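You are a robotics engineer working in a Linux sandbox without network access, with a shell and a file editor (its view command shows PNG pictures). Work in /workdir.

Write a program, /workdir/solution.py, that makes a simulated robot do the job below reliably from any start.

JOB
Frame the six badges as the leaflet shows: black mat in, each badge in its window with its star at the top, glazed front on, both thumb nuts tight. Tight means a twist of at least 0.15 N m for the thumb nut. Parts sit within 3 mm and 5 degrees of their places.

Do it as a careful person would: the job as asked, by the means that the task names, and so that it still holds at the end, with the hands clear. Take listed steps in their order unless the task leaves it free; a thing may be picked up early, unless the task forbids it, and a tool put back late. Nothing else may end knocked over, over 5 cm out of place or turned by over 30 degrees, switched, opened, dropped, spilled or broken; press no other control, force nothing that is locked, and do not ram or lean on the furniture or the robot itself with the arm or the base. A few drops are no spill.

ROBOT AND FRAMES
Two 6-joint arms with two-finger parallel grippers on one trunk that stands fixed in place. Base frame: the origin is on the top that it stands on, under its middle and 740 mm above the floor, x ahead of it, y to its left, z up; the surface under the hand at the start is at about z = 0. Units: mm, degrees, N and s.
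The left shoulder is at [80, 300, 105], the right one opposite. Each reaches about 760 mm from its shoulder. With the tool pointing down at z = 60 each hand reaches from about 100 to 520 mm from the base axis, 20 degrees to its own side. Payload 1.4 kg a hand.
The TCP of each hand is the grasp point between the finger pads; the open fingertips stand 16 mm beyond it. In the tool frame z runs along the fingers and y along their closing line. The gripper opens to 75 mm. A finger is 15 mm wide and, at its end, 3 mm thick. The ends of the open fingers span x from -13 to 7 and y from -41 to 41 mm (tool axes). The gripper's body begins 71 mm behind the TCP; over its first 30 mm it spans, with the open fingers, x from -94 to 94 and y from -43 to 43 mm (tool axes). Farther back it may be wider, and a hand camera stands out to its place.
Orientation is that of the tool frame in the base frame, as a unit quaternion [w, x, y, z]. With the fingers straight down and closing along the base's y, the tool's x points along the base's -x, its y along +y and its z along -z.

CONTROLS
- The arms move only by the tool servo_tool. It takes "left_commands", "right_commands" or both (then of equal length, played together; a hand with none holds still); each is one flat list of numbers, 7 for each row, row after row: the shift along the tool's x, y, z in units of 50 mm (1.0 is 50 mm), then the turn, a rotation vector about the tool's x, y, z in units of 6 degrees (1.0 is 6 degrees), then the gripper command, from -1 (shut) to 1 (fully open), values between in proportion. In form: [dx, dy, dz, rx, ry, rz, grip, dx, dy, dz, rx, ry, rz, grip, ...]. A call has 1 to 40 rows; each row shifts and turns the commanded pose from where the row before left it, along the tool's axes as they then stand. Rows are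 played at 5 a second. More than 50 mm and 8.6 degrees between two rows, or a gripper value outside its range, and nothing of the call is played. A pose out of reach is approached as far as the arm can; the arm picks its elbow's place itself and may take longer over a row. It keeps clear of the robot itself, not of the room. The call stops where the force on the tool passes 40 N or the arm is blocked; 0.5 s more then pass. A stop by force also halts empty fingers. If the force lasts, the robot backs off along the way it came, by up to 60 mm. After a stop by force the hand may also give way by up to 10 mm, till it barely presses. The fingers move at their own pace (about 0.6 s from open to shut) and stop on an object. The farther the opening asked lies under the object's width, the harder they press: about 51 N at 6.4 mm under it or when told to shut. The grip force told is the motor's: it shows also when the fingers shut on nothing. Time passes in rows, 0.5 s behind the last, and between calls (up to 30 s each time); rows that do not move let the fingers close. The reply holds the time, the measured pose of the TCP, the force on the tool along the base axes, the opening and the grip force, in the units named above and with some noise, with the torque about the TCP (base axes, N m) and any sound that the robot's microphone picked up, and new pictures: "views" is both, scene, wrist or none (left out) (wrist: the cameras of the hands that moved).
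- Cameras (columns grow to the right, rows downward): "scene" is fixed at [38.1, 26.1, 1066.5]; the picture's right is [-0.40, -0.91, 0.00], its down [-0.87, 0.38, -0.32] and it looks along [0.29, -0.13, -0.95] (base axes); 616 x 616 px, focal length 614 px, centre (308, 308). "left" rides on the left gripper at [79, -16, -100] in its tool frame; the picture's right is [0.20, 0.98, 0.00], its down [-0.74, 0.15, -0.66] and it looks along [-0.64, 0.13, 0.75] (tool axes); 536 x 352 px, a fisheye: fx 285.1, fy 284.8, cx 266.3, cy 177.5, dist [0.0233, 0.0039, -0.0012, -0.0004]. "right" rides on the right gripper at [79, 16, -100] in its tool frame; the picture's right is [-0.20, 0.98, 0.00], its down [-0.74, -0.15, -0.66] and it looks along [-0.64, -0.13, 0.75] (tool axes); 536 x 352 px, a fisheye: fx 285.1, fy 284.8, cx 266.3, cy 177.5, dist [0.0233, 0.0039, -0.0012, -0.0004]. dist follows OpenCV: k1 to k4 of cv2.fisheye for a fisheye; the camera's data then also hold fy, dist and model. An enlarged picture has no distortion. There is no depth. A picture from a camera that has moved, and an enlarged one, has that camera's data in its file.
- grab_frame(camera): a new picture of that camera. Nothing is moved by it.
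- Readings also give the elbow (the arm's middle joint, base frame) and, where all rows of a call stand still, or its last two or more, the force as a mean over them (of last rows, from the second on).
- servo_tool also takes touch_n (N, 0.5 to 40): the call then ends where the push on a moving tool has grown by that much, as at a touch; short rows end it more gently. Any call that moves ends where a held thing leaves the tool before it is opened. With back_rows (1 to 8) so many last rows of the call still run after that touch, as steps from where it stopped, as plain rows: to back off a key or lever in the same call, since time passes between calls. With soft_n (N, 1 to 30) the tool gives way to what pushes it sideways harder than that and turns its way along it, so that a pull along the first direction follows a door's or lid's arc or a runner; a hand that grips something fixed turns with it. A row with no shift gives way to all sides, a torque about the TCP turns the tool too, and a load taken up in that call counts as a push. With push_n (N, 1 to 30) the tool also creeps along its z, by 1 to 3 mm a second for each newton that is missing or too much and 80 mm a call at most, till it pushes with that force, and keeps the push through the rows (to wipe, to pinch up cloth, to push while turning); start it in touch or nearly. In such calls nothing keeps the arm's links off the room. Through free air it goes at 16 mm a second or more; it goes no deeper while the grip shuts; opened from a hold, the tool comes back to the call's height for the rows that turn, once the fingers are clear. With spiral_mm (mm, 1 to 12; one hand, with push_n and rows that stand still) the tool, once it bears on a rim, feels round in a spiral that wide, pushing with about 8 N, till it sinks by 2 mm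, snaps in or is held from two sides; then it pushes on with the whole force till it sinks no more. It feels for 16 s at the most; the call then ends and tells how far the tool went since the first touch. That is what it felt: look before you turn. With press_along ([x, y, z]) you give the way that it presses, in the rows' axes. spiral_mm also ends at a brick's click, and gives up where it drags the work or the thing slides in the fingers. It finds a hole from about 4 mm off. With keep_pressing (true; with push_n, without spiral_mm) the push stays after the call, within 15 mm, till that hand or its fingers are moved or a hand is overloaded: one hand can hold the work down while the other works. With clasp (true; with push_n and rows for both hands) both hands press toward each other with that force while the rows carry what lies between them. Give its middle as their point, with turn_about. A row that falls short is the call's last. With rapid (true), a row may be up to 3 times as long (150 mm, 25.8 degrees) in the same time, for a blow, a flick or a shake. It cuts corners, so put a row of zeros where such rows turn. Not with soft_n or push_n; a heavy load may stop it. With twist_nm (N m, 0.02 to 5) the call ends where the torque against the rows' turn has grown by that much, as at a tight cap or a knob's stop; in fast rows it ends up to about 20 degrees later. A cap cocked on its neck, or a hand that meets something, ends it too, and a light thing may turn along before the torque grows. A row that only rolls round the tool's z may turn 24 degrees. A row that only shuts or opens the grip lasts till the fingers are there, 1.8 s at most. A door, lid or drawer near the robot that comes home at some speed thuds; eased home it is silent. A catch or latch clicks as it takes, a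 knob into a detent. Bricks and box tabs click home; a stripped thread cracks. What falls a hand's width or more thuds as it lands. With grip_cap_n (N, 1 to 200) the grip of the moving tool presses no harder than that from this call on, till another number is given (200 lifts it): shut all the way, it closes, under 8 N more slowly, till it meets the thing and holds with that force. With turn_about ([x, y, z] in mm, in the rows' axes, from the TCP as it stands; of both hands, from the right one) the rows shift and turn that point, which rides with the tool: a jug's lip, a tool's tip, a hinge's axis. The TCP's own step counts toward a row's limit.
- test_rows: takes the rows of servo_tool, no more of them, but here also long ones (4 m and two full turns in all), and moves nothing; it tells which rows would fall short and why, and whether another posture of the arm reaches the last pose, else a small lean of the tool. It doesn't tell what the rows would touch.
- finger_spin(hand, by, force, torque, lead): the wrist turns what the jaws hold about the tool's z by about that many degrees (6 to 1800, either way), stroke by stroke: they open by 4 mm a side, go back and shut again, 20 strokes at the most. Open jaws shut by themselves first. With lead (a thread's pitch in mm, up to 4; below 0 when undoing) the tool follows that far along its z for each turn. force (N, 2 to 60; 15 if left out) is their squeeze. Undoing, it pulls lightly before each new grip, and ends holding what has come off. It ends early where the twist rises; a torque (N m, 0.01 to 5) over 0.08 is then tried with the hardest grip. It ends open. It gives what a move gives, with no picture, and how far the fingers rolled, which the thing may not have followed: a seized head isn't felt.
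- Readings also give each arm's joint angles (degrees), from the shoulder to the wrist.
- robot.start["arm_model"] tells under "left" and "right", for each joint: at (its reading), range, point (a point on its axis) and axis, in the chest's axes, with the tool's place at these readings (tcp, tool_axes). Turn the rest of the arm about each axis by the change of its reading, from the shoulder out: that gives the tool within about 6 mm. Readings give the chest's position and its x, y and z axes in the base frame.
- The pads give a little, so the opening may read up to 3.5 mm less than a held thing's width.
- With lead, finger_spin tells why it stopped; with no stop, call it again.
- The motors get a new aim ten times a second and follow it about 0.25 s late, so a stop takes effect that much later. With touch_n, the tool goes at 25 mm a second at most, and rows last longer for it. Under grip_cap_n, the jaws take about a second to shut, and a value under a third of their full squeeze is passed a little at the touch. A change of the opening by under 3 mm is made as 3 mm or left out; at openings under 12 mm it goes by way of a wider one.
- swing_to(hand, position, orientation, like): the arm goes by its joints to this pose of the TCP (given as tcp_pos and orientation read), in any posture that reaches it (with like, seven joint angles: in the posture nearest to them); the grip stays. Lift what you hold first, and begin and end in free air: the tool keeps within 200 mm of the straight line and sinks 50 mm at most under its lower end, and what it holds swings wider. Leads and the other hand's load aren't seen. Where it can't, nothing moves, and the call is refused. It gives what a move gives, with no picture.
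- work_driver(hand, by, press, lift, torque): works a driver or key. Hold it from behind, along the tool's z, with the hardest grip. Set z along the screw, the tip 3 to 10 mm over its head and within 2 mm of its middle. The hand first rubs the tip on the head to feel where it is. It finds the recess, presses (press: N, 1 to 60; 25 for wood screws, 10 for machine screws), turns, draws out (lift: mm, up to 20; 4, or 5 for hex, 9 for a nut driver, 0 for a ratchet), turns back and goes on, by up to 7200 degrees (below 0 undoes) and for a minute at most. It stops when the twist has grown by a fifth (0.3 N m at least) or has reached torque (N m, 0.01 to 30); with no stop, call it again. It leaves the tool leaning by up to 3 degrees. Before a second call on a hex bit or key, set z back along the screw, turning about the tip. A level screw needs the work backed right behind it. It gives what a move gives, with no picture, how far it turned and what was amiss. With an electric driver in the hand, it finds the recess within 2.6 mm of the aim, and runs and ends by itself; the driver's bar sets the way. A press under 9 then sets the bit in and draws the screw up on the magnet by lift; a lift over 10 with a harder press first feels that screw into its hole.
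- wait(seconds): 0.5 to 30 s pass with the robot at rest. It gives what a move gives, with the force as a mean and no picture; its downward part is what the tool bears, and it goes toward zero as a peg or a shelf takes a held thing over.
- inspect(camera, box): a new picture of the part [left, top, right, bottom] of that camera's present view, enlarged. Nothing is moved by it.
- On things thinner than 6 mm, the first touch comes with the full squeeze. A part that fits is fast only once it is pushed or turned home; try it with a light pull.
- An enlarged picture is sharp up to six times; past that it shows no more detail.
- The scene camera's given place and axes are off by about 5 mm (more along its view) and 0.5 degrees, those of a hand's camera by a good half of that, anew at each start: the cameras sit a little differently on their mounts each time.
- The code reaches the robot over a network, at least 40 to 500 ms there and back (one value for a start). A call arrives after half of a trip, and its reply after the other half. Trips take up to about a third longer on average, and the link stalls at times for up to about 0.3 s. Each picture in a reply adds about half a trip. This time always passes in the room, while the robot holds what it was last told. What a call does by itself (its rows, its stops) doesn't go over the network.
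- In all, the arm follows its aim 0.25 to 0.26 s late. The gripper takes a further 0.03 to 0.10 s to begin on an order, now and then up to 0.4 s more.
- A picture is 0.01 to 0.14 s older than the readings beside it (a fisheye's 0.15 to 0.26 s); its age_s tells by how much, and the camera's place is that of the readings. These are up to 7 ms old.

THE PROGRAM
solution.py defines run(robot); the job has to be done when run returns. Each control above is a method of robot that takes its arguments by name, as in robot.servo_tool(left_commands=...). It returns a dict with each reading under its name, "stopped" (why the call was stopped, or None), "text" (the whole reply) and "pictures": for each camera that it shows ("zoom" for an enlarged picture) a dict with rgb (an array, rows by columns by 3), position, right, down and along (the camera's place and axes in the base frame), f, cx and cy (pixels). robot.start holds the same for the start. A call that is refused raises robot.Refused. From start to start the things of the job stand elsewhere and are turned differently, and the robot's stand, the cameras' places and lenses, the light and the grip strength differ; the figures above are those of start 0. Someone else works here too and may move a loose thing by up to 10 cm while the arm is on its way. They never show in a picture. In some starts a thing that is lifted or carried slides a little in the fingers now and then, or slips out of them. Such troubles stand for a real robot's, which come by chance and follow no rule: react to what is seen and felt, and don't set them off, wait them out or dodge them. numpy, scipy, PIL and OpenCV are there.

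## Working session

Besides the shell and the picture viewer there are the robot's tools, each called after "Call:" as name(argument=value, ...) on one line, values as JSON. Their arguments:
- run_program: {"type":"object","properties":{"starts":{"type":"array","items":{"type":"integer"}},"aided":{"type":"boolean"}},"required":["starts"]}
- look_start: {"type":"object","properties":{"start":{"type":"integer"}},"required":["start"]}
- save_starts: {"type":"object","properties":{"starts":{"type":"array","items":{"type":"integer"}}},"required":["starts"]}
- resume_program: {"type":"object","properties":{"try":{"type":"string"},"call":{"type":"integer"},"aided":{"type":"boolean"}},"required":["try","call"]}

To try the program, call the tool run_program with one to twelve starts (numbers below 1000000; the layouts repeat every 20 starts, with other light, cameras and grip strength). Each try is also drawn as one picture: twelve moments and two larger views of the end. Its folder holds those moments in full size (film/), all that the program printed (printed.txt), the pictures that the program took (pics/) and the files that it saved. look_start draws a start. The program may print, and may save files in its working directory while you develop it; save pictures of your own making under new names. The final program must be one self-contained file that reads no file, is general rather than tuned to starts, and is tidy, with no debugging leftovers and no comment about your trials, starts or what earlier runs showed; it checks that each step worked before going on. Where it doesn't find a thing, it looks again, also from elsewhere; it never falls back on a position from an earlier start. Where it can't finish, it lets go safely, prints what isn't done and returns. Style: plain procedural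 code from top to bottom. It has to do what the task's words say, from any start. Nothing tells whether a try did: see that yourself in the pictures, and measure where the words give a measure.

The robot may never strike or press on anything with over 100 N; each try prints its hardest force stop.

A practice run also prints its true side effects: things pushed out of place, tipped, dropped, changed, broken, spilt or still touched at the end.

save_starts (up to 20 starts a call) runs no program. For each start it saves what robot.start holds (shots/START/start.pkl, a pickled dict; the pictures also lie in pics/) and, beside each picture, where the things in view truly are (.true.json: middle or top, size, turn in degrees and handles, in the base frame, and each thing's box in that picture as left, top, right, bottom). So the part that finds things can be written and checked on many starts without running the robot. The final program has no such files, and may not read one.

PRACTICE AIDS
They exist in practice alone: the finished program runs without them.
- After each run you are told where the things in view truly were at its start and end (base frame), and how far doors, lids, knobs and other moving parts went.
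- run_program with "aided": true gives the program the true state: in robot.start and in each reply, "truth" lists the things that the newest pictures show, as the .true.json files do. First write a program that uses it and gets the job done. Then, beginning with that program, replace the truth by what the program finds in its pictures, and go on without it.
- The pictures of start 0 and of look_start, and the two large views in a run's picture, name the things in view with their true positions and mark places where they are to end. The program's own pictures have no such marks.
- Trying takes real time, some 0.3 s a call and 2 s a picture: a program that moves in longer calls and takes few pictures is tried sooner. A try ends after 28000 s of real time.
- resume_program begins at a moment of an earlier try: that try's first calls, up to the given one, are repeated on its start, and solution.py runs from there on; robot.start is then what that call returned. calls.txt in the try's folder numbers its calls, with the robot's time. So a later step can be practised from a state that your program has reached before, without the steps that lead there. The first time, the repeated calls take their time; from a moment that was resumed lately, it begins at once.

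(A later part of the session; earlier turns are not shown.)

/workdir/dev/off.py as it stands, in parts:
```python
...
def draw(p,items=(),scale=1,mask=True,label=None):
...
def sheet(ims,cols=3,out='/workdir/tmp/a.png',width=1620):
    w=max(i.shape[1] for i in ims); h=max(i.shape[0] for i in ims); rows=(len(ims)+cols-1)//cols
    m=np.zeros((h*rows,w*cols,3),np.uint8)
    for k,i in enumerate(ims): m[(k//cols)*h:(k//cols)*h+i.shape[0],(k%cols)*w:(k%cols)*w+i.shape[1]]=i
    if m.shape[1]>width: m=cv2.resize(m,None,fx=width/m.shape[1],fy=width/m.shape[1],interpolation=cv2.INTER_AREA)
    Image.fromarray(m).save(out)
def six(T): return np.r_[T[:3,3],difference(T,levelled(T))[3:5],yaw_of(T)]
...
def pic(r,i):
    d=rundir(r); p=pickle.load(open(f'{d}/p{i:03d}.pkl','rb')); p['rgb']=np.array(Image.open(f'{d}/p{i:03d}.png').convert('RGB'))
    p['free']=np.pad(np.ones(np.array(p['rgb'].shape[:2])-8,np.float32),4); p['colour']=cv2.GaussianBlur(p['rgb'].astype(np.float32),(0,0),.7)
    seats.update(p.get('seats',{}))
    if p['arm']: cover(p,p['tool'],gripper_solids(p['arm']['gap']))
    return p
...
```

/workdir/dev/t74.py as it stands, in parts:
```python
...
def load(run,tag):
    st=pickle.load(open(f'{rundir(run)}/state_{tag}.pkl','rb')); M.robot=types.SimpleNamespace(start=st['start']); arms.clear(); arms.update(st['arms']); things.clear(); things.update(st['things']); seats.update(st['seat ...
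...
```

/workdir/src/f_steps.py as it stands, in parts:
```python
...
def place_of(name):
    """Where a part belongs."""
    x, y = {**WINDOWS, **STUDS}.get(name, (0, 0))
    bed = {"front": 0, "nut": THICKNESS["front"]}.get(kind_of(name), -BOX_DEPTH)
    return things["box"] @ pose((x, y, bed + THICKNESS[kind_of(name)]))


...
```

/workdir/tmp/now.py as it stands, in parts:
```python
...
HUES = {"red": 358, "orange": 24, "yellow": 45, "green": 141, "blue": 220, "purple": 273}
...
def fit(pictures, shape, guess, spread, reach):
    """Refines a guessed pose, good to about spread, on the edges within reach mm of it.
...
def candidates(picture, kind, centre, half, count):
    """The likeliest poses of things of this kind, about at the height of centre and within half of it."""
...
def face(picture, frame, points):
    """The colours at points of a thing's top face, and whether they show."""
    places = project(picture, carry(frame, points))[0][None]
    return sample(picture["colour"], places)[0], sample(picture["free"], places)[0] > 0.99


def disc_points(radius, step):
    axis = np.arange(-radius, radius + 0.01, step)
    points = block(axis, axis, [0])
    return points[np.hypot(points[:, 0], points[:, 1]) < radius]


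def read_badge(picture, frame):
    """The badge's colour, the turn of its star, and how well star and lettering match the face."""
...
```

```bash
cd /workdir; cat src/d_find.py
```

```text
# ---------------------------------------------------------------- recognising things

def face(picture, frame, points):
    """The colours at points of a thing's top face, and whether they show."""
    places = project(picture, carry(frame, points))[0][None]
    return sample(picture["colour"], places)[0], sample(picture["free"], places)[0] > 0.99


def disc_points(radius, step):
    axis = np.arange(-radius, radius + 0.01, step)
    points = block(axis, axis, [0])
    return points[np.hypot(points[:, 0], points[:, 1]) < radius]


def read_badge(picture, frame):
    """The badge's colour, the turn of its star, and how well star and lettering match the face."""
    points = disc_points(16.5, 0.5)
    colours, shows = face(picture, frame, points)
    if shows.mean() < 0.5:
        return None, 0, 0
    colours, (x, y, _) = colours[shows], points[shows].T
    white, turns = colours.min(1), np.arange(0, 360, 3)[:, None]
    up, aside = (np.cos(np.radians(turn)) * x + np.sin(np.radians(turn)) * y for turn in (turns, turns + 90))
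    from_point = np.abs(wrapped(np.degrees(np.arctan2(aside, up - STAR_OFFSET)), 72))
    star = np.hypot(up - STAR_OFFSET, aside) * np.interp(from_point, (0, 36), 1 / np.array(STAR_RADII)) < 1
    rows = np.vstack([white, star + 0.55 * ((np.abs(up + 5) < 4) & (np.abs(aside) < 12))])
    glare = np.linalg.qr(np.c_[x * 0 + 1, x, y, x * x, x * y, y * y])[0]
    rows = rows - rows @ glare @ glare.T
    scores = rows[1:] @ rows[0] / np.linalg.norm(rows[1:], axis=1) / np.hypot(np.linalg.norm(rows[0]), 200)
    ground = np.median(colours[white <= np.percentile(white, 30)], axis=0)
    hue, saturation, _ = cv2.cvtColor(ground[None, None] / 255, cv2.COLOR_RGB2HSV)[0, 0]
    name = min(HUES, key=lambda colour: abs(wrapped(hue - HUES[colour])))
    return name if saturation > 0.25 else None, turns[scores.argmax(), 0], scores.max()


def has_right_inside(picture, kind, frame):
    """Tells the two frames apart: the box shows its pale floor or the black mat, the front shows dim glass."""
    web = np.vstack([block([0], range(-80, 81, 8), [-10]), block(range(-56, 57, 8), (-30.5, 30.5), [-10])])
    inside, shows = face(picture, frame, web)
    rail, rail_shows = face(picture, frame, rectangle((75, 105))[:, :3])
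    if shows.sum() < 8 or rail_shows.sum() < 10:
        return False
    low, middle = np.percentile(inside[shows, 1], (30, 50)) / np.median(rail[rail_shows, 1])
    return low > 0.32 if kind == "front" else low < 0.32 or middle > 0.83


def recognise_badge(picture, guess, spread):
    """From afar the thin ring shows poorly; star and lettering must then match the better."""
    frame, share = fit([picture], "ring", guess, spread, 3)
    if 0.25 < share < 0.7:
        leaning, its_share = fit([picture], "ring", frame, (*spread[:3], 12, 12, 1), 3)
        frame, share = (leaning, its_share) if its_share > share + 0.15 else (frame, share)
    name, turn, match = read_badge(picture, frame) if share > 0.4 else (None, 0, 0)
    if not name or match < max(0.4, 1.05 - share):
        return None, None
    return name, fit([picture], "badge", frame @ pose(turn=(0, 0, turn)), spread, 0.8)[0]


def best_fit(picture, shape, guesses, spread, reach):
    return max((fit([picture], shape, guess, spread, reach) for guess in guesses), key=lambda result: result[1])


def recognise_disc(picture, name, guess, spread):
    """A badge that leans or lies on its face is first found by its colour."""
    spread = (*spread[:3], 12, 12, 1)
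    frame, share = measure([picture], name, guess, spread, 5)
    if 0.2 < share < 0.8:
        guesses = [frame] + [moved(guess, (0, 0, 5), 35 * heading(angle)) for angle in range(0, 360, 45)]
        frame, share = best_fit(picture, name, guesses, spread, 6)
    colour, _, match = read_badge(picture, frame)
    if share < 0.5 or colour != name:
        return None, None
    found = recognise_badge(picture, frame, spread)
    if found[0] or match > 0.25 or share < 0.7:
        return found
    return name, fit([picture], name, frame @ pose((0, 0, -10), (180, 0, 0)), spread, 3)[0]


def shows_collar(picture, frame):
    """A nut's top is smooth. Where rings show on it, the nut stands on its head."""
    points = np.vstack([arc(radius, count=120)[:, :3] for radius in np.arange(4.5, 9.6, 0.5)])
    level = np.log(face(picture, frame, points)[0].sum(1) + 30).reshape(-1, 12, 10).mean(2)
    return np.median(np.abs(level[6:] + level[:-6] - 2 * level[3:-3]).max(0)) > 0.19


def recognise_nut(picture, guess, spread):
    """A nut may also stand on its head, lean on its collar or lie on its side."""
    frame, share = fit([picture], "nut", guess, spread, 5)
    middle = frame @ pose((0, 0, -5)) if share > 0.4 else guess
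    if share > 0.4 and shows_collar(picture, frame):
        frame, share = fit([picture], "nut", middle @ pose((0, 0, -5), (180, 0, 0)), (*spread[:3], 3, 3, 15), 4)
    for tilts, lead in (((22,), 0.17), ((44, 90), 0.08)):
        if 0.2 < share < 0.96 - lead:
            guesses = [middle @ pose(turn=tilt * heading(angle)) @ pose((0, 0, 5))
                       for tilt in tilts for angle in range(0, 360, 30)]
            other, its_share = best_fit(picture, "nut", guesses, (*spread[:3], 3, 3, 15), 4)
            if its_share > max(0.7, share) + lead:
                return "nut", other
    return ("nut", frame) if share > 0.55 else (None, None)


def recognise_board(picture, kind, guess, spread):
    """The box, the front or the mat. The last two may lean on something, and the mat's windows repeat."""
    frame, share = measure([picture], kind, guess, spread, 12)
    if kind != "box" and 0.3 < share < 0.85:
        guesses = [moved(guess, (0, 0, 22), 13 * heading(angle)) for angle in range(0, 360, 45)]
        guesses += [frame @ pose((0, y, 0)) for y in (-61, 61) if kind == "mat"]
        other = best_fit(picture, kind, guesses, (20, 20, 12, 5, 5, 6), 16)
        frame, share = other if other[1] > max(0.75, share + 0.1) else (frame, share)
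    if share < (0.7 if kind == "mat" else 0.6) or (kind != "mat" and not has_right_inside(picture, kind, frame)):
        return None, None
    if kind == "front" and np.all(np.abs(difference(frame, things["box"])[:3]) < (20, 20, 8)):
        return None, None
    return kind, frame @ pose(turn=(0, 0, wrapped(yaw_of(frame), 180) - yaw_of(frame)))


def recognise(picture, kind, guess, spread):
    """Measures a candidate. Gives its name and pose, or two Nones if it is not of that kind."""
    if kind == "badge":
        return recognise_badge(picture, guess, spread)
    if kind == "nut":
        return recognise_nut(picture, guess, spread)
    if kind == "glint":
        frame, share = fit([picture], kind, guess, spread, 4)
        return ("nut", frame) if share > 0.7 else (None, None)
    if kind in HUES:
        return recognise_disc(picture, kind, guess, spread)
    return recognise_board(picture, kind, guess, spread)


def spot(picture, name, centre, half, spread):
    """Looks for a thing within half of centre and notes it, with any other badge that shows."""
    kind, seen = kind_of(name), False
    heights = (centre[2], *{"badge": (23, 11), "nut": (30, 12, 52)}.get(kind, ()))
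    for mounted in STUDS.keys() & things.keys() if kind == "nut" else ():
        cover(picture, things[mounted], [2.2 * piece for piece in solids(mounted)])
    if kind == "mat":
        cover(picture, things["box"], solids("box"))
    for shape in {"badge": (kind, name), "nut": (kind, "glint")}.get(kind, (kind,)):
        count = 6 if shape in ("badge", "nut") else 2
        for height in heights:
            for guess in candidates(picture, shape, np.r_[centre[:2], height], half, count):
                if seen and shape != "badge":
                    break
                if kind in ("badge", "nut") and guess[0, 3] > things["box"][0, 3] + BOARD_END:
                    continue
                found, frame = recognise(picture, shape, guess, spread)
                if found:
                    things[found], seen = frame, seen or found == name
            if seen:
                return True
    return False


def around(centre, radius):
    return arc(radius, centre[2], centre[:2], 12)[:, :3]


def nearest_hand(point):
    return min(arms, key=lambda hand: bearing(hand, point)[1])


def view_pose(hand, centre, roll=0.0, height=100.0):
    """A pose from which the hand's camera looks down on centre, clear of the leaflet behind the box."""
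    azimuth, distance = bearing(hand, centre)
    tips = np.r_[centre[:2], height] - heading(azimuth) * (distance - np.clip(distance, 190, 490))
    if "box" in things:
        tips[0] = min(tips[0], things["box"][0, 3] + 125)
    return hand_pose(tips, azimuth + roll)


def look_for(hand, name, centre, half, roll=0.0):
    if arms[hand]["gap"] < 70:
        set_gap(hand, 75)
    travel(hand, view_pose(hand, centre, roll))
    size = half + (25 if kind_of(name) in ("badge", "nut") else 110)
    picture = look(hand, around(centre, size))
    return any(spot(picture, name, centre, within, arms[hand]["spread"])
               for within in ((35, half) if name == "nut" else (half,)))


def look_again(name):
    """Looks with a hand's camera around the place where the thing was last seen, and forgets that place if in vain."""
    centre = things.pop(name)[:3, 3]
    return look_for(nearest_hand(centre), name, centre, 110)


def search(name):
    """Finds a thing: where it was last seen, then with the scene camera, then hand over the whole table."""
    height = {"box": BOX_TOP, "front": 34}.get(name, 22)
    if name in things and look_again(name):
        return
    middle = things["box"][:2, 3] if "box" in things else (330, 0)
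    likely = {"box": 0, "front": 260, "nut": 260}.get(name, -260)
    for y in sorted((-260, 0, 260), key=lambda y: abs(y - likely)):
        for hand in arms:
            if not arms[hand]["parked"]:
                park(hand)
        centre = np.array([middle[0], middle[1] + y, height], float)
        if spot(look("scene", around(centre, 260)), name, centre, 230, [40, 40, 10, 1, 1, 6]):
            things[name][2, 3] = height  # from so far off, the height does not show
            if look_again(name):
                return
    grid = [(x, y) for y in range(-390, 391, 130) for x in (-30, 100, -160)]
    for roll in (0, 60):
        for x, y in sorted(grid, key=lambda place: abs(place[1] - likely)):
            centre = np.array([max(170, middle[0] + x), middle[1] + y, height], float)
            hand = nearest_hand(centre)
            if look_for(hand, name, centre, 110, roll * SIDE[hand]):
                return
    raise RuntimeError(f"the {name} is nowhere to be seen")


# ---------------------------------------------------------------- calibration on the box

def fingertip_sightings(hand):
    """Each fingertip's apex in the tool frame, with the ray along which the camera sees it."""
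    arm, frame = arms[hand], tool(hand)
    apexes = [np.array([6.7, side * (arm["gap"] / 2 + 1.55), 15]) for side in (-1, 1)]
    picture = look(hand, carry(frame, block((-3, 17), (-50, 50), [15])))
    brightness, result = picture["colour"].max(2), []
    for apex in apexes:
        up = np.cross((0, 1, 0), apex - arm["mount"][:3, 3])
        aside, along = np.meshgrid(np.arange(-9, 9, 0.1), np.arange(-14, 10, 0.1))
        points = apex + aside[..., None] * (0, 1, 0) + along[..., None] * up / np.linalg.norm(up)
        patch = sample(brightness, project(picture, carry(frame, points))[0])
        finger, ground = np.percentile(patch[:40], 10), np.median(patch)
        _, labels, boxes, _ = cv2.connectedComponentsWithStats(np.uint8(patch < 0.6 * finger + 0.4 * ground))
        dark = labels == 1 + boxes[1:, 4].argmax()
        top = np.flatnonzero(dark.sum(1) >= 5).max()
        if ground > 1.5 * finger and 30 < top < len(patch) - 5 and dark[top - 14:top - 4].sum() < 400:
            seen = points[top, int(round(np.nonzero(dark[top - 14:top - 4])[1].mean()))]
            ray = carry(inverse(arm["mount"]), seen)
            result.append((apex, ray / np.linalg.norm(ray)))
    return result


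def adjust(hand, views, tips):
    """Fits the joints' zero points, the arm's footing and the camera's mount. Gives each view's misfit."""
    arm = arms[hand]
    usual = np.array([3] * 6 + [30, 30, 10, 0.5, 0.5] + [3, 3, 3, 0.3, 0.3, 0.3])

    def misfits(values):
        arm["offsets"], arm["base"] = values[:6], pose(values[6:9], (*values[9:11], 0))
        arm["mount"] = moved(arm["stated mount"], values[11:14], values[14:17])
        result = [difference(tool(hand, joints) @ arm["mount"] @ seen, things["box"]) / [1, 1, 0.7, 0.2, 0.2, 0.2]
                  for joints, seen in views]
        result += [np.cross(carry(inverse(arm["mount"]), apex), ray) / 0.15 for apex, ray in tips]
        return np.concatenate(result + [values / usual])

    best = least_squares(misfits, np.zeros(len(usual)), loss="soft_l1", f_scale=2)
    return np.abs(misfits(best.x)[:6 * len(views)]).reshape(-1, 6).max(1)


def calibrate(hand):
    """The joints read some degrees wrong, so the hand first measures itself against the box and its own fingers."""
    arm, box, views, tips = arms[hand], things["box"], [], []
    centre = box[:3, 3]
    for back, roll, height in ((0, 0, 110), (-10, 75, 85), (-20, -75, 110), (70, 20, 135), (-45, 0, 70),
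                               (20, 40, 120), (20, -40, 90), (0, -20, 130)):
        travel(hand, view_pose(hand, centre - heading(bearing(hand, centre)[0]) * back, roll, height))
        if len(tips) < 4:
            tips += fingertip_sightings(hand)
        picture = look(hand, carry(box, rectangle((100, 130))[:, :3]))
        found = spot(picture, "box", centre, 30 if views else 90, UNCALIBRATED)
        seen, things["box"] = things["box"], box
        if found and np.abs(difference(seen, box)[3:]).max() < 20:
            views.append((arm["joints"], inverse(picture["pose"]) @ seen))
            misfits = adjust(hand, views, tips)
            if len(views) >= 4 and misfits.max() > 5:
                del views[misfits.argmax()]
                adjust(hand, views, tips)
        if len(views) >= 5 and len(tips) >= 2:
            break
    if len(views) < 4 or len(tips) < 2:
        raise RuntimeError(f"the {hand} hand could not be calibrated")
    arm["spread"] = CALIBRATED
```

```bash
cd /workdir; tail -40 runs/051_start206/printed.txt | cut -c1-220; ls runs/051_start206/pics | tail -12; cat dev/off.py
```

```text
Trouble: these badges do not show upright: purple.
Trouble: these badges do not show upright: purple.
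Trouble: these badges do not show upright: purple.
Trouble: these badges do not show upright: purple.
Trouble: these badges do not show upright: purple.
Trouble: these badges do not show upright: purple.
Trouble: these badges do not show upright: purple.
Trouble: these badges do not show upright: purple.
Not done: the last check.
682_zoom.json
682_zoom.png
683_zoom.json
683_zoom.png
684_zoom.json
684_zoom.png
685_zoom.json
685_zoom.png
689_zoom.json
689_zoom.png
690_zoom.json
690_zoom.png
"offline helpers: loads the program's parts"
import sys,os,glob,pickle,types,json,time
import numpy as np, cv2
from PIL import Image
np.set_printoptions(linewidth=200,suppress=True,precision=2)
M=types.ModuleType('M')
for f in sorted(glob.glob('/workdir/src/[a-z]_*.py')): exec(compile(open(f).read(),f,'exec'),M.__dict__)
globals().update({k:v for k,v in M.__dict__.items() if not k.startswith('__') and k!='robot'})
def fake(start):
    M.robot=types.SimpleNamespace(start=pickle.load(open(f'/workdir/shots/{start%20}/start.pkl','rb')))
    for h in('left','right'): M.set_up_arm(h)
def oldlog(run):
    "pictures of the early experiments"
    out={}; fake(int(run.split('start')[1]))
    for e in pickle.load(open(run+'/log.pkl','rb')):
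        p=dict(e['pic']); p['rgb']=np.array(Image.open(f"{run}/{e['name']}.png").convert('RGB'))
        if 'dist' in p: continue
        p['pose']=camera_pose(p); p['free']=np.pad(np.ones(np.array(p['rgb'].shape[:2])-8,np.float32),4)
        p['colour']=cv2.GaussianBlur(p['rgb'].astype(np.float32),(0,0),.7); p['cam']=h=e['cam']
        if h!='scene':
            p['gap']=e['read'][h+'_finger_gap']; p['tool']=p['pose']@inverse(arms[h]['mount']); cover(p,p['tool'],gripper_solids(p['gap']))
            p['joints']=unchain(h,p['tool'],np.array(e['read'][h+'_joint angles'])[JOINTS])
        out[e['name']]=p
    return out
def draw(p,items=(),scale=1,mask=True,label=None):
    im=cv2.resize(p['rgb'],None,fx=scale,fy=scale,interpolation=cv2.INTER_CUBIC)
    if mask:
        m=cv2.resize(p['free'],None,fx=scale,fy=scale,interpolation=cv2.INTER_NEAREST).astype(np.uint8)
        im[cv2.morphologyEx(m,cv2.MORPH_GRADIENT,np.ones((2,2),np.uint8))>0]=(0,255,255)
    for it in items:
        shape,T=it[:2]; col=it[2] if len(it)>2 else (0,255,0)
        e=outline(shape,carry(inverse(T),p['pose'][:3,3])); u,d=project(p,carry(T,e[:,:3]))
        for a in (u+.5)*scale-.5:
            if np.abs(a).max()<1e4: cv2.circle(im,(int(round(a[0])),int(round(a[1]))),1,col,-1)
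    if label: cv2.putText(im,label,(4,16),0,.5,(0,0,0),3); cv2.putText(im,label,(4,16),0,.5,(255,255,255),1)
    return im
def sheet(ims,cols=3,out='/workdir/tmp/a.png',width=1620):
    w=max(i.shape[1] for i in ims); h=max(i.shape[0] for i in ims); rows=(len(ims)+cols-1)//cols
    m=np.zeros((h*rows,w*cols,3),np.uint8)
    for k,i in enumerate(ims): m[(k//cols)*h:(k//cols)*h+i.shape[0],(k%cols)*w:(k%cols)*w+i.shape[1]]=i
    if m.shape[1]>width: m=cv2.resize(m,None,fx=width/m.shape[1],fy=width/m.shape[1],interpolation=cv2.INTER_AREA)
    Image.fromarray(m).save(out)
def six(T): return np.r_[T[:3,3],difference(T,levelled(T))[3:5],yaw_of(T)]
def bundle(views,shape,model,x0,reach=1.0):
    "views: (picture, pose); model(x, eye) -> edges. Fits the shape's parameters with all poses free."
    x=np.array(x0,float); Ts=[T for _,T in views]
    for it in range(4):
        A=[];b=[];res=[]
        for i,(p,_) in enumerate(views):
            T=Ts[i]; eye=carry(inverse(T),p['pose'][:3,3]); e=model(x,eye)
            pl,n,sh,c=find_edges(p,marking(p['colour'],shape),carry(T,e[:,:3]),e[:,3:]@T[:3,:3].T,reach if it<2 else reach/2); ok=sh&(c>.1)
            f=lambda d,x:((project(p,carry(moved(T,d[:3],d[3:]),model(x,eye)[ok,:3]))[0]-pl[ok])*n[ok]).sum(1)
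            d=least_squares(lambda d:np.r_[f(d,x),d*.05],np.zeros(6),loss='cauchy',f_scale=.4).x; r=f(d,x); w=1/np.sqrt(1+(r/.4)**2)
            Jd=np.array([(f(d+k*1e-3,x)-r)/1e-3 for k in np.eye(6)]).T*w[:,None]; Jx=np.array([(f(d,x+k*1e-3)-r)/1e-3 for k in np.eye(len(x))]).T*w[:,None]
            Jx=Jx-Jd@np.linalg.solve(Jd.T@Jd+.0025*np.eye(6),Jd.T@Jx); A.append(Jx); b.append(r*w); res.append(r); Ts[i]=moved(T,d[:3],d[3:])
        A=np.vstack(A); b=np.concatenate(b); H=A.T@A+1e-2*np.eye(len(x)); x=x-np.linalg.solve(H,A.T@b)
        print(x,'+-',np.sqrt(np.diag(np.linalg.inv(H)))*.5,'med res',np.median(np.abs(np.concatenate(res))).round(3))
    return x,Ts
def rundir(r):
    r=str(r); return r if os.path.isdir(r) else sorted(glob.glob(f'/workdir/runs/{r}*' if '_' not in r else '/workdir/runs/'+r.replace('_','_start') if 'start' not in r else '/workdir/runs/'+r))[-1]
def pic(r,i):
    d=rundir(r); p=pickle.load(open(f'{d}/p{i:03d}.pkl','rb')); p['rgb']=np.array(Image.open(f'{d}/p{i:03d}.png').convert('RGB'))
    p['free']=np.pad(np.ones(np.array(p['rgb'].shape[:2])-8,np.float32),4); p['colour']=cv2.GaussianBlur(p['rgb'].astype(np.float32),(0,0),.7)
    seats.update(p.get('seats',{}))
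    if p['arm']: cover(p,p['tool'],gripper_solids(p['arm']['gap']))
    return p
def fits(r):
    out=[]
    with open(rundir(r)+'/fits.pkl','rb') as f:
        while True:
            try: out.append(pickle.load(f))
            except EOFError: return out
def fitpics(r,F):
    P=[pic(r,i) for i in F['ids']]
    for p,m in zip(P,F['free'] or []): p['free']=np.unpackbits(m).reshape(p['free'].shape).astype(np.float32)
    return P
```

```bash
cd /workdir; cat dev/lg.sh; dev/lg.sh 051_start206 "spot|last_look|look" 30 | cut -c1-200; ls runs/051_start206 | tail -12; cat dev/t74.py | head -30
```

```text
#!/bin/bash
# lg.sh RUN_START FROM_PATTERN [N]: brief log
sed -n "/$2/,\$p" /workdir/runs/$1/log.txt | grep -vE ' gap | sink |  fit |  settle |grip .*None|> lower|misplacement|> look_again' | cut -c1-150 | head -${3:-40}
state_mishap5.pkl
state_mishap6.pkl
state_mishap7.pkl
state_mishap8.pkl
state_orange.pkl
state_purple.pkl
state_put_front.pkl
state_put_mat.pkl
state_red.pkl
state_right_nut.pkl
state_survey_badges.pkl
state_yellow.pkl
from off import *
def load(run,tag):
    st=pickle.load(open(f'{rundir(run)}/state_{tag}.pkl','rb')); M.robot=types.SimpleNamespace(start=st['start']); arms.clear(); arms.update(st['arms']); things.clear(); things.update(st['things']); seats.update(st['seats'])
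if __name__=='__main__':
    load('050_189','left_nut'); goal=place_of('right nut'); print(six(goal))
    for h in arms:
        print(h,arms[h]['offsets'],six(arms[h]['base']),arms[h]['range'].T)
        g=hand_pose((0,0,-9),0)
        for roll in (0,112,-112):
            for z in (0,11,37,45):
                f=raised(turned_for(h,goal,g,roll)@g,z); print(roll,z,solve(h,f,-20),round(leeway(h,f),1))
    sheet([draw(pic('050_189',i),label=str(i)) for i in (105,106,108,110,111,112)],3)
```

```bash
cd /workdir; dev/lg.sh 051_start206 "> last_look" 50 | cut -c1-200; grep -n "last_look" runs/051_start206/log.txt | head -3
```

```text
662:[629 1571s] STEP last_look False
663:[629 1571s] == checkpoint last_look real 1729
```

```bash
cd /workdir; sed -n 625,665p runs/051_start206/log.txt | cut -c1-170
```

```text
[597 1510s]   spot 194 front True [330.39  -4.    40.9    0.04   0.36  -2.57]
[598 1513s]   gap left 75 -> 75.0 0.0
[600 1516s]   fit [195] display [332.46  -0.45  26.19   0.41   0.45  -2.18] d [ 2.78  1.13  1.28  0.17  0.25 -0.01] q 0.99
[601 1516s]   spot 196 green True [360.94 -62.58  20.95   0.27  -0.08  -2.  ]
[601 1516s]   misplacement green -> [-0.14 -0.04  0.43 -0.12 -0.54  0.18]
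[602 1516s]   spot 197 yellow True [363.68  -1.57  21.06   0.26  -0.07  -2.28]
[602 1516s]   misplacement yellow -> [ 0.28  0.02  0.13 -0.13 -0.53 -0.1 ]
[603 1516s]   spot 198 red True [365.81  59.51  21.46   0.29  -0.09  -0.76]
[603 1516s]   misplacement red -> [ 0.09  0.15  0.1  -0.1  -0.55  1.42]
[604 1516s]   spot 199 orange True [299.43 -61.1   20.91   0.23  -0.09  -2.08]
[604 1516s]   misplacement orange -> [ 0.34 -0.9  -0.11 -0.16 -0.55  0.1 ]
[605 1516s]   spot 200 purple False 
[606 1516s]   spot 201 blue True [304.42  60.91  21.73   0.13  -0.12  -2.02]
[606 1516s]   misplacement blue -> [ 0.69 -0.79 -0.13 -0.26 -0.58  0.16]
[607 1523s]   gap right 75 -> 75.0 0.1
[610 1534s]   fit [202] display [329.99  -0.94  24.75   0.36   0.19  -2.16] d [-2.47 -0.49 -1.45 -0.05 -0.27  0.02] q 0.94
[611 1534s]   spot 203 purple False 
[611 1534s] == checkpoint mishap7 real 1695
[612 1538s] > find_box_again True
[615 1547s]   fit [204] front [330.52  -3.89  40.72   0.     0.23  -2.53] d [ 1.13  1.11  8.82  0.    0.23 -0.53] q 0.97
[615 1547s]   spot 204 front True [330.52  -3.89  40.72   0.     0.23  -2.53]
[616 1550s]   gap left 75 -> 75.0 0.1
[618 1553s]   fit [205] display [332.59  -0.6   26.19   0.34   0.44  -2.24] d [ 2.44  0.24  1.62  0.01  0.37 -0.12] q 0.99
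[619 1553s]   spot 206 green True [360.98 -62.79  21.07   0.22  -0.09  -2.04]
[619 1553s]   misplacement green -> [-0.17 -0.06  0.47 -0.1  -0.53  0.2 ]
[620 1553s]   spot 207 yellow True [363.78  -1.63  21.52   0.13  -0.1   -2.28]
[620 1553s]   misplacement yellow -> [ 0.23  0.17  0.57 -0.19 -0.54 -0.04]
[621 1553s]   spot 208 red True [365.98  59.27  21.48   0.2   -0.1   -0.85]
[621 1553s]   misplacement red -> [ 0.06  0.1   0.2  -0.12 -0.54  1.4 ]
[622 1553s]   spot 209 orange True [299.45 -61.24  20.96   0.18  -0.1   -2.18]
[622 1553s]   misplacement orange -> [ 0.29 -0.92 -0.12 -0.14 -0.54  0.06]
[623 1553s]   spot 210 purple False 
[624 1553s]   spot 211 blue True [304.52  60.64  21.19   0.11  -0.05  -2.13]
[624 1553s]   misplacement blue -> [ 0.59 -0.94 -0.58 -0.21 -0.5   0.12]
[625 1560s]   gap right 75 -> 75.0 0.0
[628 1571s]   fit [212] display [328.98  -1.34  24.81   0.33   0.35  -2.15] d [-3.62 -0.74 -1.38 -0.01 -0.09  0.1 ] q 0.94
[629 1571s]   spot 213 purple False 
[629 1571s] STEP last_look False
[629 1571s] == checkpoint last_look real 1729
[629 1571s] == checkpoint mishap8 real 1729
```

```bash
cd /workdir; cat > dev/t80.py <<'E'
from t74 import *
load('051_206','mishap8')
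ims=[]
for r,ids in (('051_206',(210,213,211,205)),):
    for i in ids:
        p=pic(r,i); ims.append(draw(p,label=f'{r} {i}'))
for i in (210,213):
    p=pic('051_206',i)
    for n in ('purple',):
        g=place_of(n)
        for shape in ('badge',n):
            for c in candidates(p,shape,g[:3,3],12,6):
                f,s=fit([p],'ring',c,(4,4,3,5,5,6),3)
                pts=disc_points(16.5,.5); col,sh=face(p,f,pts); col=col[sh]; w=col.min(1); gr=np.median(col[w<=np.percentile(w,30)],axis=0)
                print(i,shape,six(c),six(f),round(s,2),read_badge(p,f),gr,cv2.cvtColor(gr[None,None]/255,cv2.COLOR_RGB2HSV)[0,0])
print(HUES)
sheet(ims,4)
E
cd dev && python3 t80.py
```

```text
210 badge [301.57  -0.05  20.01   0.     0.     0.  ] [301.88  -0.01  21.01   0.1   -0.08  -0.  ] 1.0 (None, np.int64(357), np.float64(0.7639661444917746)) [103.15  88.79 112.75] [275.95   0.21   0.44]
213 badge [298.07  -0.05  20.01   0.     0.     0.  ] [297.96  -0.39  20.15   0.08   0.54  -0.  ] 1.0 (None, np.int64(357), np.float64(0.7574944650970429)) [90.91 83.4  99.48] [268.01   0.16   0.39]
{'red': 358, 'orange': 24, 'yellow': 45, 'green': 141, 'blue': 220, 'purple': 273}
```

View /workdir/tmp/a.png

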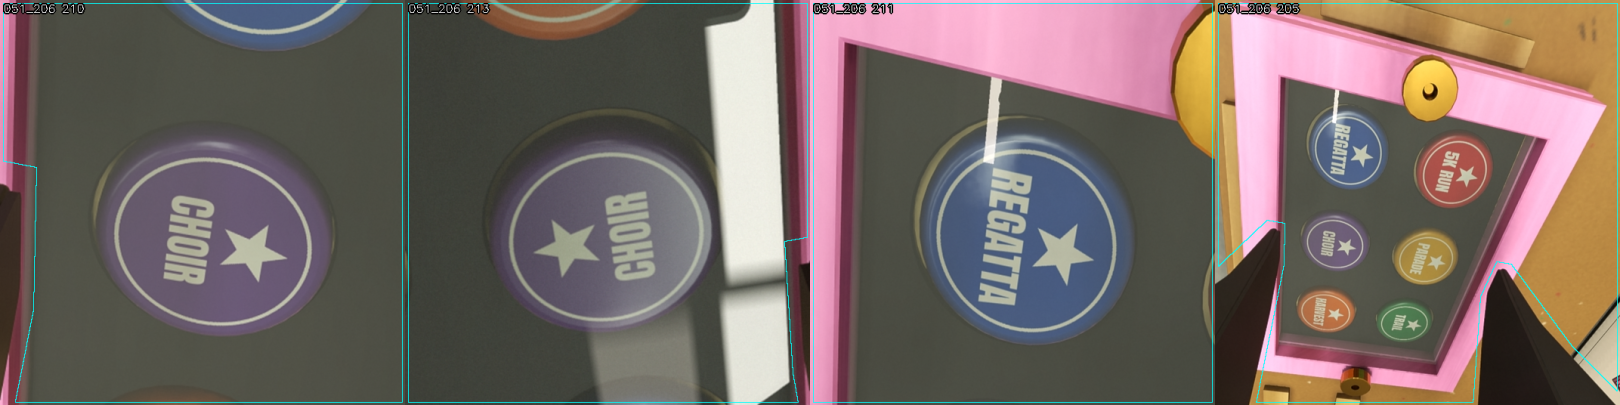

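```bash
cd /workdir; cat dev/ed.py; cat src/c_vision.py | sed -n 150,360p
```

```text
def sub(p, old, new, count=1):
    s=open(p).read(); assert old in s, (p, old); open(p,'w').write(s.replace(old,new,count))
def between(p, a, b, new):
    s=open(p).read(); i=s.index(a); j=s.index(b,i) if b else len(s); open(p,'w').write(s[:i]+new+s[j:])
A,B,C,D,H,F,G=['/workdir/src/'+n+'.py' for n in 'a_base b_motion c_vision d_find e_handle f_steps g_run'.split()]
    rim, slope = arc(NUT_RADIUS, -0.5), eye[2] / np.linalg.norm(eye)
    bore = arc(BORE_RADIUS, 0 if slope > 0 else -THICKNESS["nut"], count=30)
    if abs(slope) > 0.3:
        edges.append((bore if slope > 0 else reverse(bore))[facing(bore, eye) < 0.1])
    if slope > 0.6:
        edges.append(reverse(rim[facing(rim, eye) > 0.2]))
    return np.vstack(edges)


def outline(shape, eye):
    """The edges that show from eye, in the thing's frame, each with the marked side on its left.
    A badge has three shapes: its "ring", the whole print of a "badge", and the plain disc of its colour.
    A nut whose top mirrors a lamp shows as a bright "glint"."""
    if shape in ("box", "front"):
        edge = np.vstack([rectangle(FRAME_OUTER), reverse(rectangle(FRAME_INNER))])
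        edge = edge[np.abs(facing(edge, eye) - 0.07) > 0.08]
        chamfer_shows = ((eye - edge[:, :3]) * (outward(edge) + (0, 0, 1))).sum(1) > 0
        edge[:, :3] -= CHAMFER * np.where(chamfer_shows[:, None], (0, 0, 1), outward(edge))
        return edge
    if shape == "mat":
        windows = [reverse(arc(WINDOW_RADIUS, -0.6, middle)) for middle in WINDOWS.values()]
        edge = np.vstack([rectangle(MAT_HALF, -0.6), *windows])
        return edge[facing(edge, eye) < 0]
    if shape == "window":
        edge = reverse(arc(WINDOW_RADIUS, -0.6, count=120))
        return edge[facing(edge, eye) < 0]
    if shape == "nut":
        return nut_outline(eye)
    if shape == "glint":
        return np.vstack([arc(NUT_RADIUS - 0.4), reverse(arc(BORE_RADIUS, count=20))])
    if shape in HUES:
        return silhouette(BADGE_RADIUS, -2, -THICKNESS["badge"], eye)
    if shape == "stud":
        tip, flank = arc(STUD_RADIUS, -1.5), STUD_RADIUS * heading(np.degrees(np.arctan2(eye[1], eye[0])) + 90)
        return np.vstack([tip[facing(tip, eye) < 0], stretch(flank - (0, 0, 5), flank - (0, 0, 1.5), 8),
                          stretch(-flank - (0, 0, 1.5), -flank - (0, 0, 5), 8)])
    if shape == "display":
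        edge = outline("badge", eye)
        return np.vstack([np.c_[carry(seat, edge[:, :3]), edge[:, 3:] @ seat[:3, :3].T] for seat in seats.values()])
    ring = [arc(RING_RADII[1], count=60), reverse(arc(RING_RADII[0], count=60))]
    star = star_corners()
    points = [stretch(start, end, 3) for start, end in zip(star, np.roll(star, -1, 0))]
    return np.vstack(ring + (points if shape == "badge" else []))


def marking(colour, shape):
    """A grey picture in which the marked side of a shape's edges is the brighter one."""
    red, green, blue = np.moveaxis(colour, 2, 0)
    if shape in ("box", "front"):
        return np.log(blue + 20) * 2 + 8 * (blue - green) / (red + green + blue + 30)
    if shape in ("mat", "window"):
        return -np.log(red + green + 20)
    if shape in ("nut", "stud"):
        return np.log((red + 8) / (blue + 8)) * 2
    if shape in HUES:
        tint = np.cos(np.radians(HUES[shape] - np.array([0, 120, 240], np.float32)))
        return np.log(colour + 12) @ tint
    if shape == "badge":
        return 1.3 * (colour.min(2) + 5) / (colour.max(2) + 25)
    return (green if shape == "glint" else colour.min(2)) / 100


# ---------------------------------------------------------------- measuring a pose from edges

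def find_edges(picture, grey, points, tangents, reach):
    """Searches across each expected edge. Gives the places found, the search directions and the contrasts."""
    places, depth = project(picture, points)
    along = project(picture, points + 0.1 * tangents)[0] - places
    along /= np.linalg.norm(along, axis=1)[:, None] + 1e-9
    across = np.c_[-along[:, 1], along[:, 0]]
    span = np.clip(reach * picture["f"] / depth, 2, 70)[:, None]
    steps = np.arange(-np.ceil(span.max()) - 3, np.ceil(span.max()) + 3.1, 0.5)
    lanes = [places[:, None] + steps[:, None] * across[:, None] + side * along[:, None] for side in (-1.5, 0, 1.5)]
    colour = sum(sample(picture["colour"], lane) for lane in lanes) / 3
    level = sum(sample(grey, lane) for lane in lanes) / 3
    free = sample(picture["free"], lanes[1]) > 0.99
    contrast = (level[:, :-8] - level[:, 8:]) * (free[:, :-8] & free[:, 8:])
    steep = np.maximum(np.linalg.norm(colour[:, 2:-6] - colour[:, 6:-2], axis=2),
                       30 * (level[:, 2:-6] - level[:, 6:-2]))
    steps = steps[4:-4]
    score = steep * np.clip(contrast / 0.2, 0, 1) * (1 - 0.5 * (steps / span) ** 2) * (np.abs(steps) <= span)
    row, best = np.arange(len(points)), np.clip(score.argmax(1), 1, len(steps) - 2)
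    before, peak, after = (steep[row, best + k] for k in (-1, 0, 1))
    offset = steps[best] + 0.25 * np.clip((before - after) / np.minimum(before - 2 * peak + after, -1e-6), -2, 2)
    shows = free[:, len(steps) // 2 + 4] & (depth > 20)
    return places + offset[:, None] * across, across, shows, np.where(score[row, best] > 4, contrast[row, best], 0)


def fit(pictures, shape, guess, spread, reach):
    """Refines a guessed pose, good to about spread, on the edges within reach mm of it.
    Gives the pose and the share of the expected edges that it agrees with."""
    greys = [marking(picture["colour"], shape) for picture in pictures]
    frame, doubt = guess, np.diag(1 / np.array(spread, float) ** 2)
    for stage in [reach * 0.6 ** k for k in range(12) if reach * 0.6 ** k > 0.5] + [0.5, 0.4]:
        found = []
        for picture, grey in zip(pictures, greys):
            edge = outline(shape, carry(inverse(frame), picture["pose"][:3, 3]))
            places, across, shows, contrast = find_edges(
                picture, grey, carry(frame, edge[:, :3]), edge[:, 3:] @ frame[:3, :3].T, stage)
            found.append((picture, edge[shows, :3], places[shows], across[shows], contrast[shows] > 0.1))
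        for _ in range(4):
            normal, pull, agreed = doubt.copy(), doubt @ difference(guess, frame), []
            for picture, points, places, across, sharp in found:
                points = carry(frame, points)
                now, depth = project(picture, points)
                miss = ((places - now) * across).sum(1)
                lean = ((now - (picture["cx"], picture["cy"])) * across).sum(1)
                slope = np.c_[across * picture["f"], -lean] / depth[:, None] @ picture["pose"][:3, :3].T
                rows = np.c_[slope, np.radians(np.cross(points - frame[:3, 3], slope))]
                tolerance = np.maximum(0.5, 0.3 * stage * picture["f"] / depth)
                weight = sharp / (tolerance ** 2 + miss ** 2) / 4
                normal += rows.T @ (rows * weight[:, None])
                pull += rows.T @ (weight * miss)
                agreed.append(sharp & (np.abs(miss) < 2 * tolerance))
            step = np.linalg.solve(normal, pull)
            frame = moved(frame, step[:3], step[3:])
    agreed = np.concatenate(agreed)
    return frame, agreed.sum() / max(len(agreed), 0.3 * len(edge))


def measure(pictures, shape, guess, spread, reach):
    """As fit, but if few edges agree it also searches farther afield, and closer by."""
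    best = fit(pictures, shape, guess, spread, reach)
    for doubt, scale in ((2, 2.2), (1, 0.4)):
        if best[1] < 0.85:
            other = fit(pictures, shape, guess, doubt * np.array(spread), scale * reach)
            best = other if other[1] > best[1] + 0.05 else best
    return best


# ---------------------------------------------------------------- spotting things in a view from above

def from_above(picture, image, centre, half, step):
    """The image as it would show from straight above on the level plane through centre."""
    axis = np.arange(-half, half + 0.01, step)
    grid = np.stack(np.meshgrid(axis, axis, [0], indexing="ij"), -1)[:, :, 0] + centre
    places, depth = project(picture, grid)
    blur = np.clip(0.35 * step * picture["f"] / depth[len(axis) // 2, len(axis) // 2], 0.3, 3)
    free = sample(picture["free"], places) * (depth > 20)
    return sample(cv2.GaussianBlur(image, (0, 0), blur), places), free, grid


def stencil(kind, step, yaw):
    """Where a thing turned by yaw shows its mark, and where it does not."""
    size = 160 if kind in ("box", "front", "mat") else 32 if kind in HUES else 23
    axis = np.arange(-(size // step), size // step + 1) * step
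    x, y = np.meshgrid(axis, axis, indexing="ij")
    radius = np.hypot(x, y)
    cos, sin, _ = heading(yaw)
    x, y = np.abs(x * cos + y * sin), np.abs(y * cos - x * sin)
    if kind == "badge":
        return np.abs(radius - np.mean(RING_RADII)) < 0.8, np.abs(radius - 22) < 1
    if kind in ("nut", "glint"):
        return radius < 11, np.abs(radius - 19) < 4
    if kind in HUES:
        return radius < 20, np.abs(radius - 28) < 3
    if kind == "mat":
        inside = np.minimum(MAT_HALF[0] - x, MAT_HALF[1] - y)
        window = np.hypot(x - 31, np.minimum(y, np.abs(y - 61)))
        return (inside > 0) & (window > WINDOW_RADIUS), (window < WINDOW_RADIUS - 3) | (np.abs(inside + 8) < 6)
    rail = np.abs(np.minimum(FRAME_OUTER[0] - x, FRAME_OUTER[1] - y) - 10)
    return rail < 10, (rail > 12) & (rail < 26)


def mark_from_above(picture, kind, centre, half, step):
    colour, free, grid = from_above(picture, picture["colour"], centre, half, step)
    red, green, blue = np.moveaxis(colour, 2, 0)
    if kind == "badge":
        white = cv2.morphologyEx(colour.min(2), cv2.MORPH_TOPHAT, np.ones((5, 5)))
        mark = np.clip(cv2.dilate(white, np.ones((3, 3))) / 50, 0, 1)
    elif kind == "nut" or kind in HUES:
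        tint = marking(colour, kind)
        ground = cv2.medianBlur(np.uint8(np.clip(tint * 60, 90 if kind == "nut" else 12, 255)), 81) / 60
        mark = np.clip((tint - ground - 0.15) / 0.3, 0, 1)
    elif kind == "glint":
        mark = np.clip((green - cv2.medianBlur(np.uint8(green), 41) - 15) / 25, 0, 1)
    elif kind == "mat":
        mark = np.clip((120 - colour.max(2)) / 50, 0, 1) * np.clip((45 - np.abs(red - blue)) / 20, 0, 1)
    else:
        mark = np.clip(np.maximum(20 * (np.minimum(red, blue) - green) / (red + green + blue + 30),
                                  (blue - 225) / 20), 0, 1)
    return mark.astype(np.float32), free.astype(np.float32), grid


def candidates(picture, kind, centre, half, count):
    """The likeliest poses of things of this kind, about at the height of centre and within half of it."""
    step, margin = (0.7, 25) if kind in ("badge", "nut") else (1.5, 40)
    lifts, yaws = [0], [0]
    if kind in ("box", "front", "mat"):
        step, margin, lifts, yaws = 3.0, 130, (9, 0, -9, -18), range(-90, 90, 4)
    stencils = [[(part / part.sum()).astype(np.float32) for part in stencil(kind, step, yaw)] for yaw in yaws]
    scores, variants = [], []
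    for lift in lifts:
        mark, free, grid = mark_from_above(picture, kind, centre + (0, 0, lift), half + margin, step)
        for yaw, (marked, plain) in zip(yaws, stencils):
            variants.append((centre[2] + lift, yaw))
            scores.append(cv2.filter2D((1.5 * mark - 0.5) * free, -1, marked, borderType=cv2.BORDER_CONSTANT)
                          - cv2.filter2D(mark * free, -1, plain, borderType=cv2.BORDER_CONSTANT))
    score, choice, places = np.max(scores, 0), np.argmax(scores, 0), grid[..., :2]
    score[np.abs(places - centre[:2]).max(2) > half] = 0
    result = []
    for _ in range(count):
        best = np.unravel_index(score.argmax(), score.shape)
        if score[best] < 0.1:
            break
        height, yaw = variants[choice[best]]
        result.append(pose((*places[best], height), (0, 0, yaw)))
        score[np.linalg.norm(places - places[best], axis=2) < margin] = 0
    return result
```

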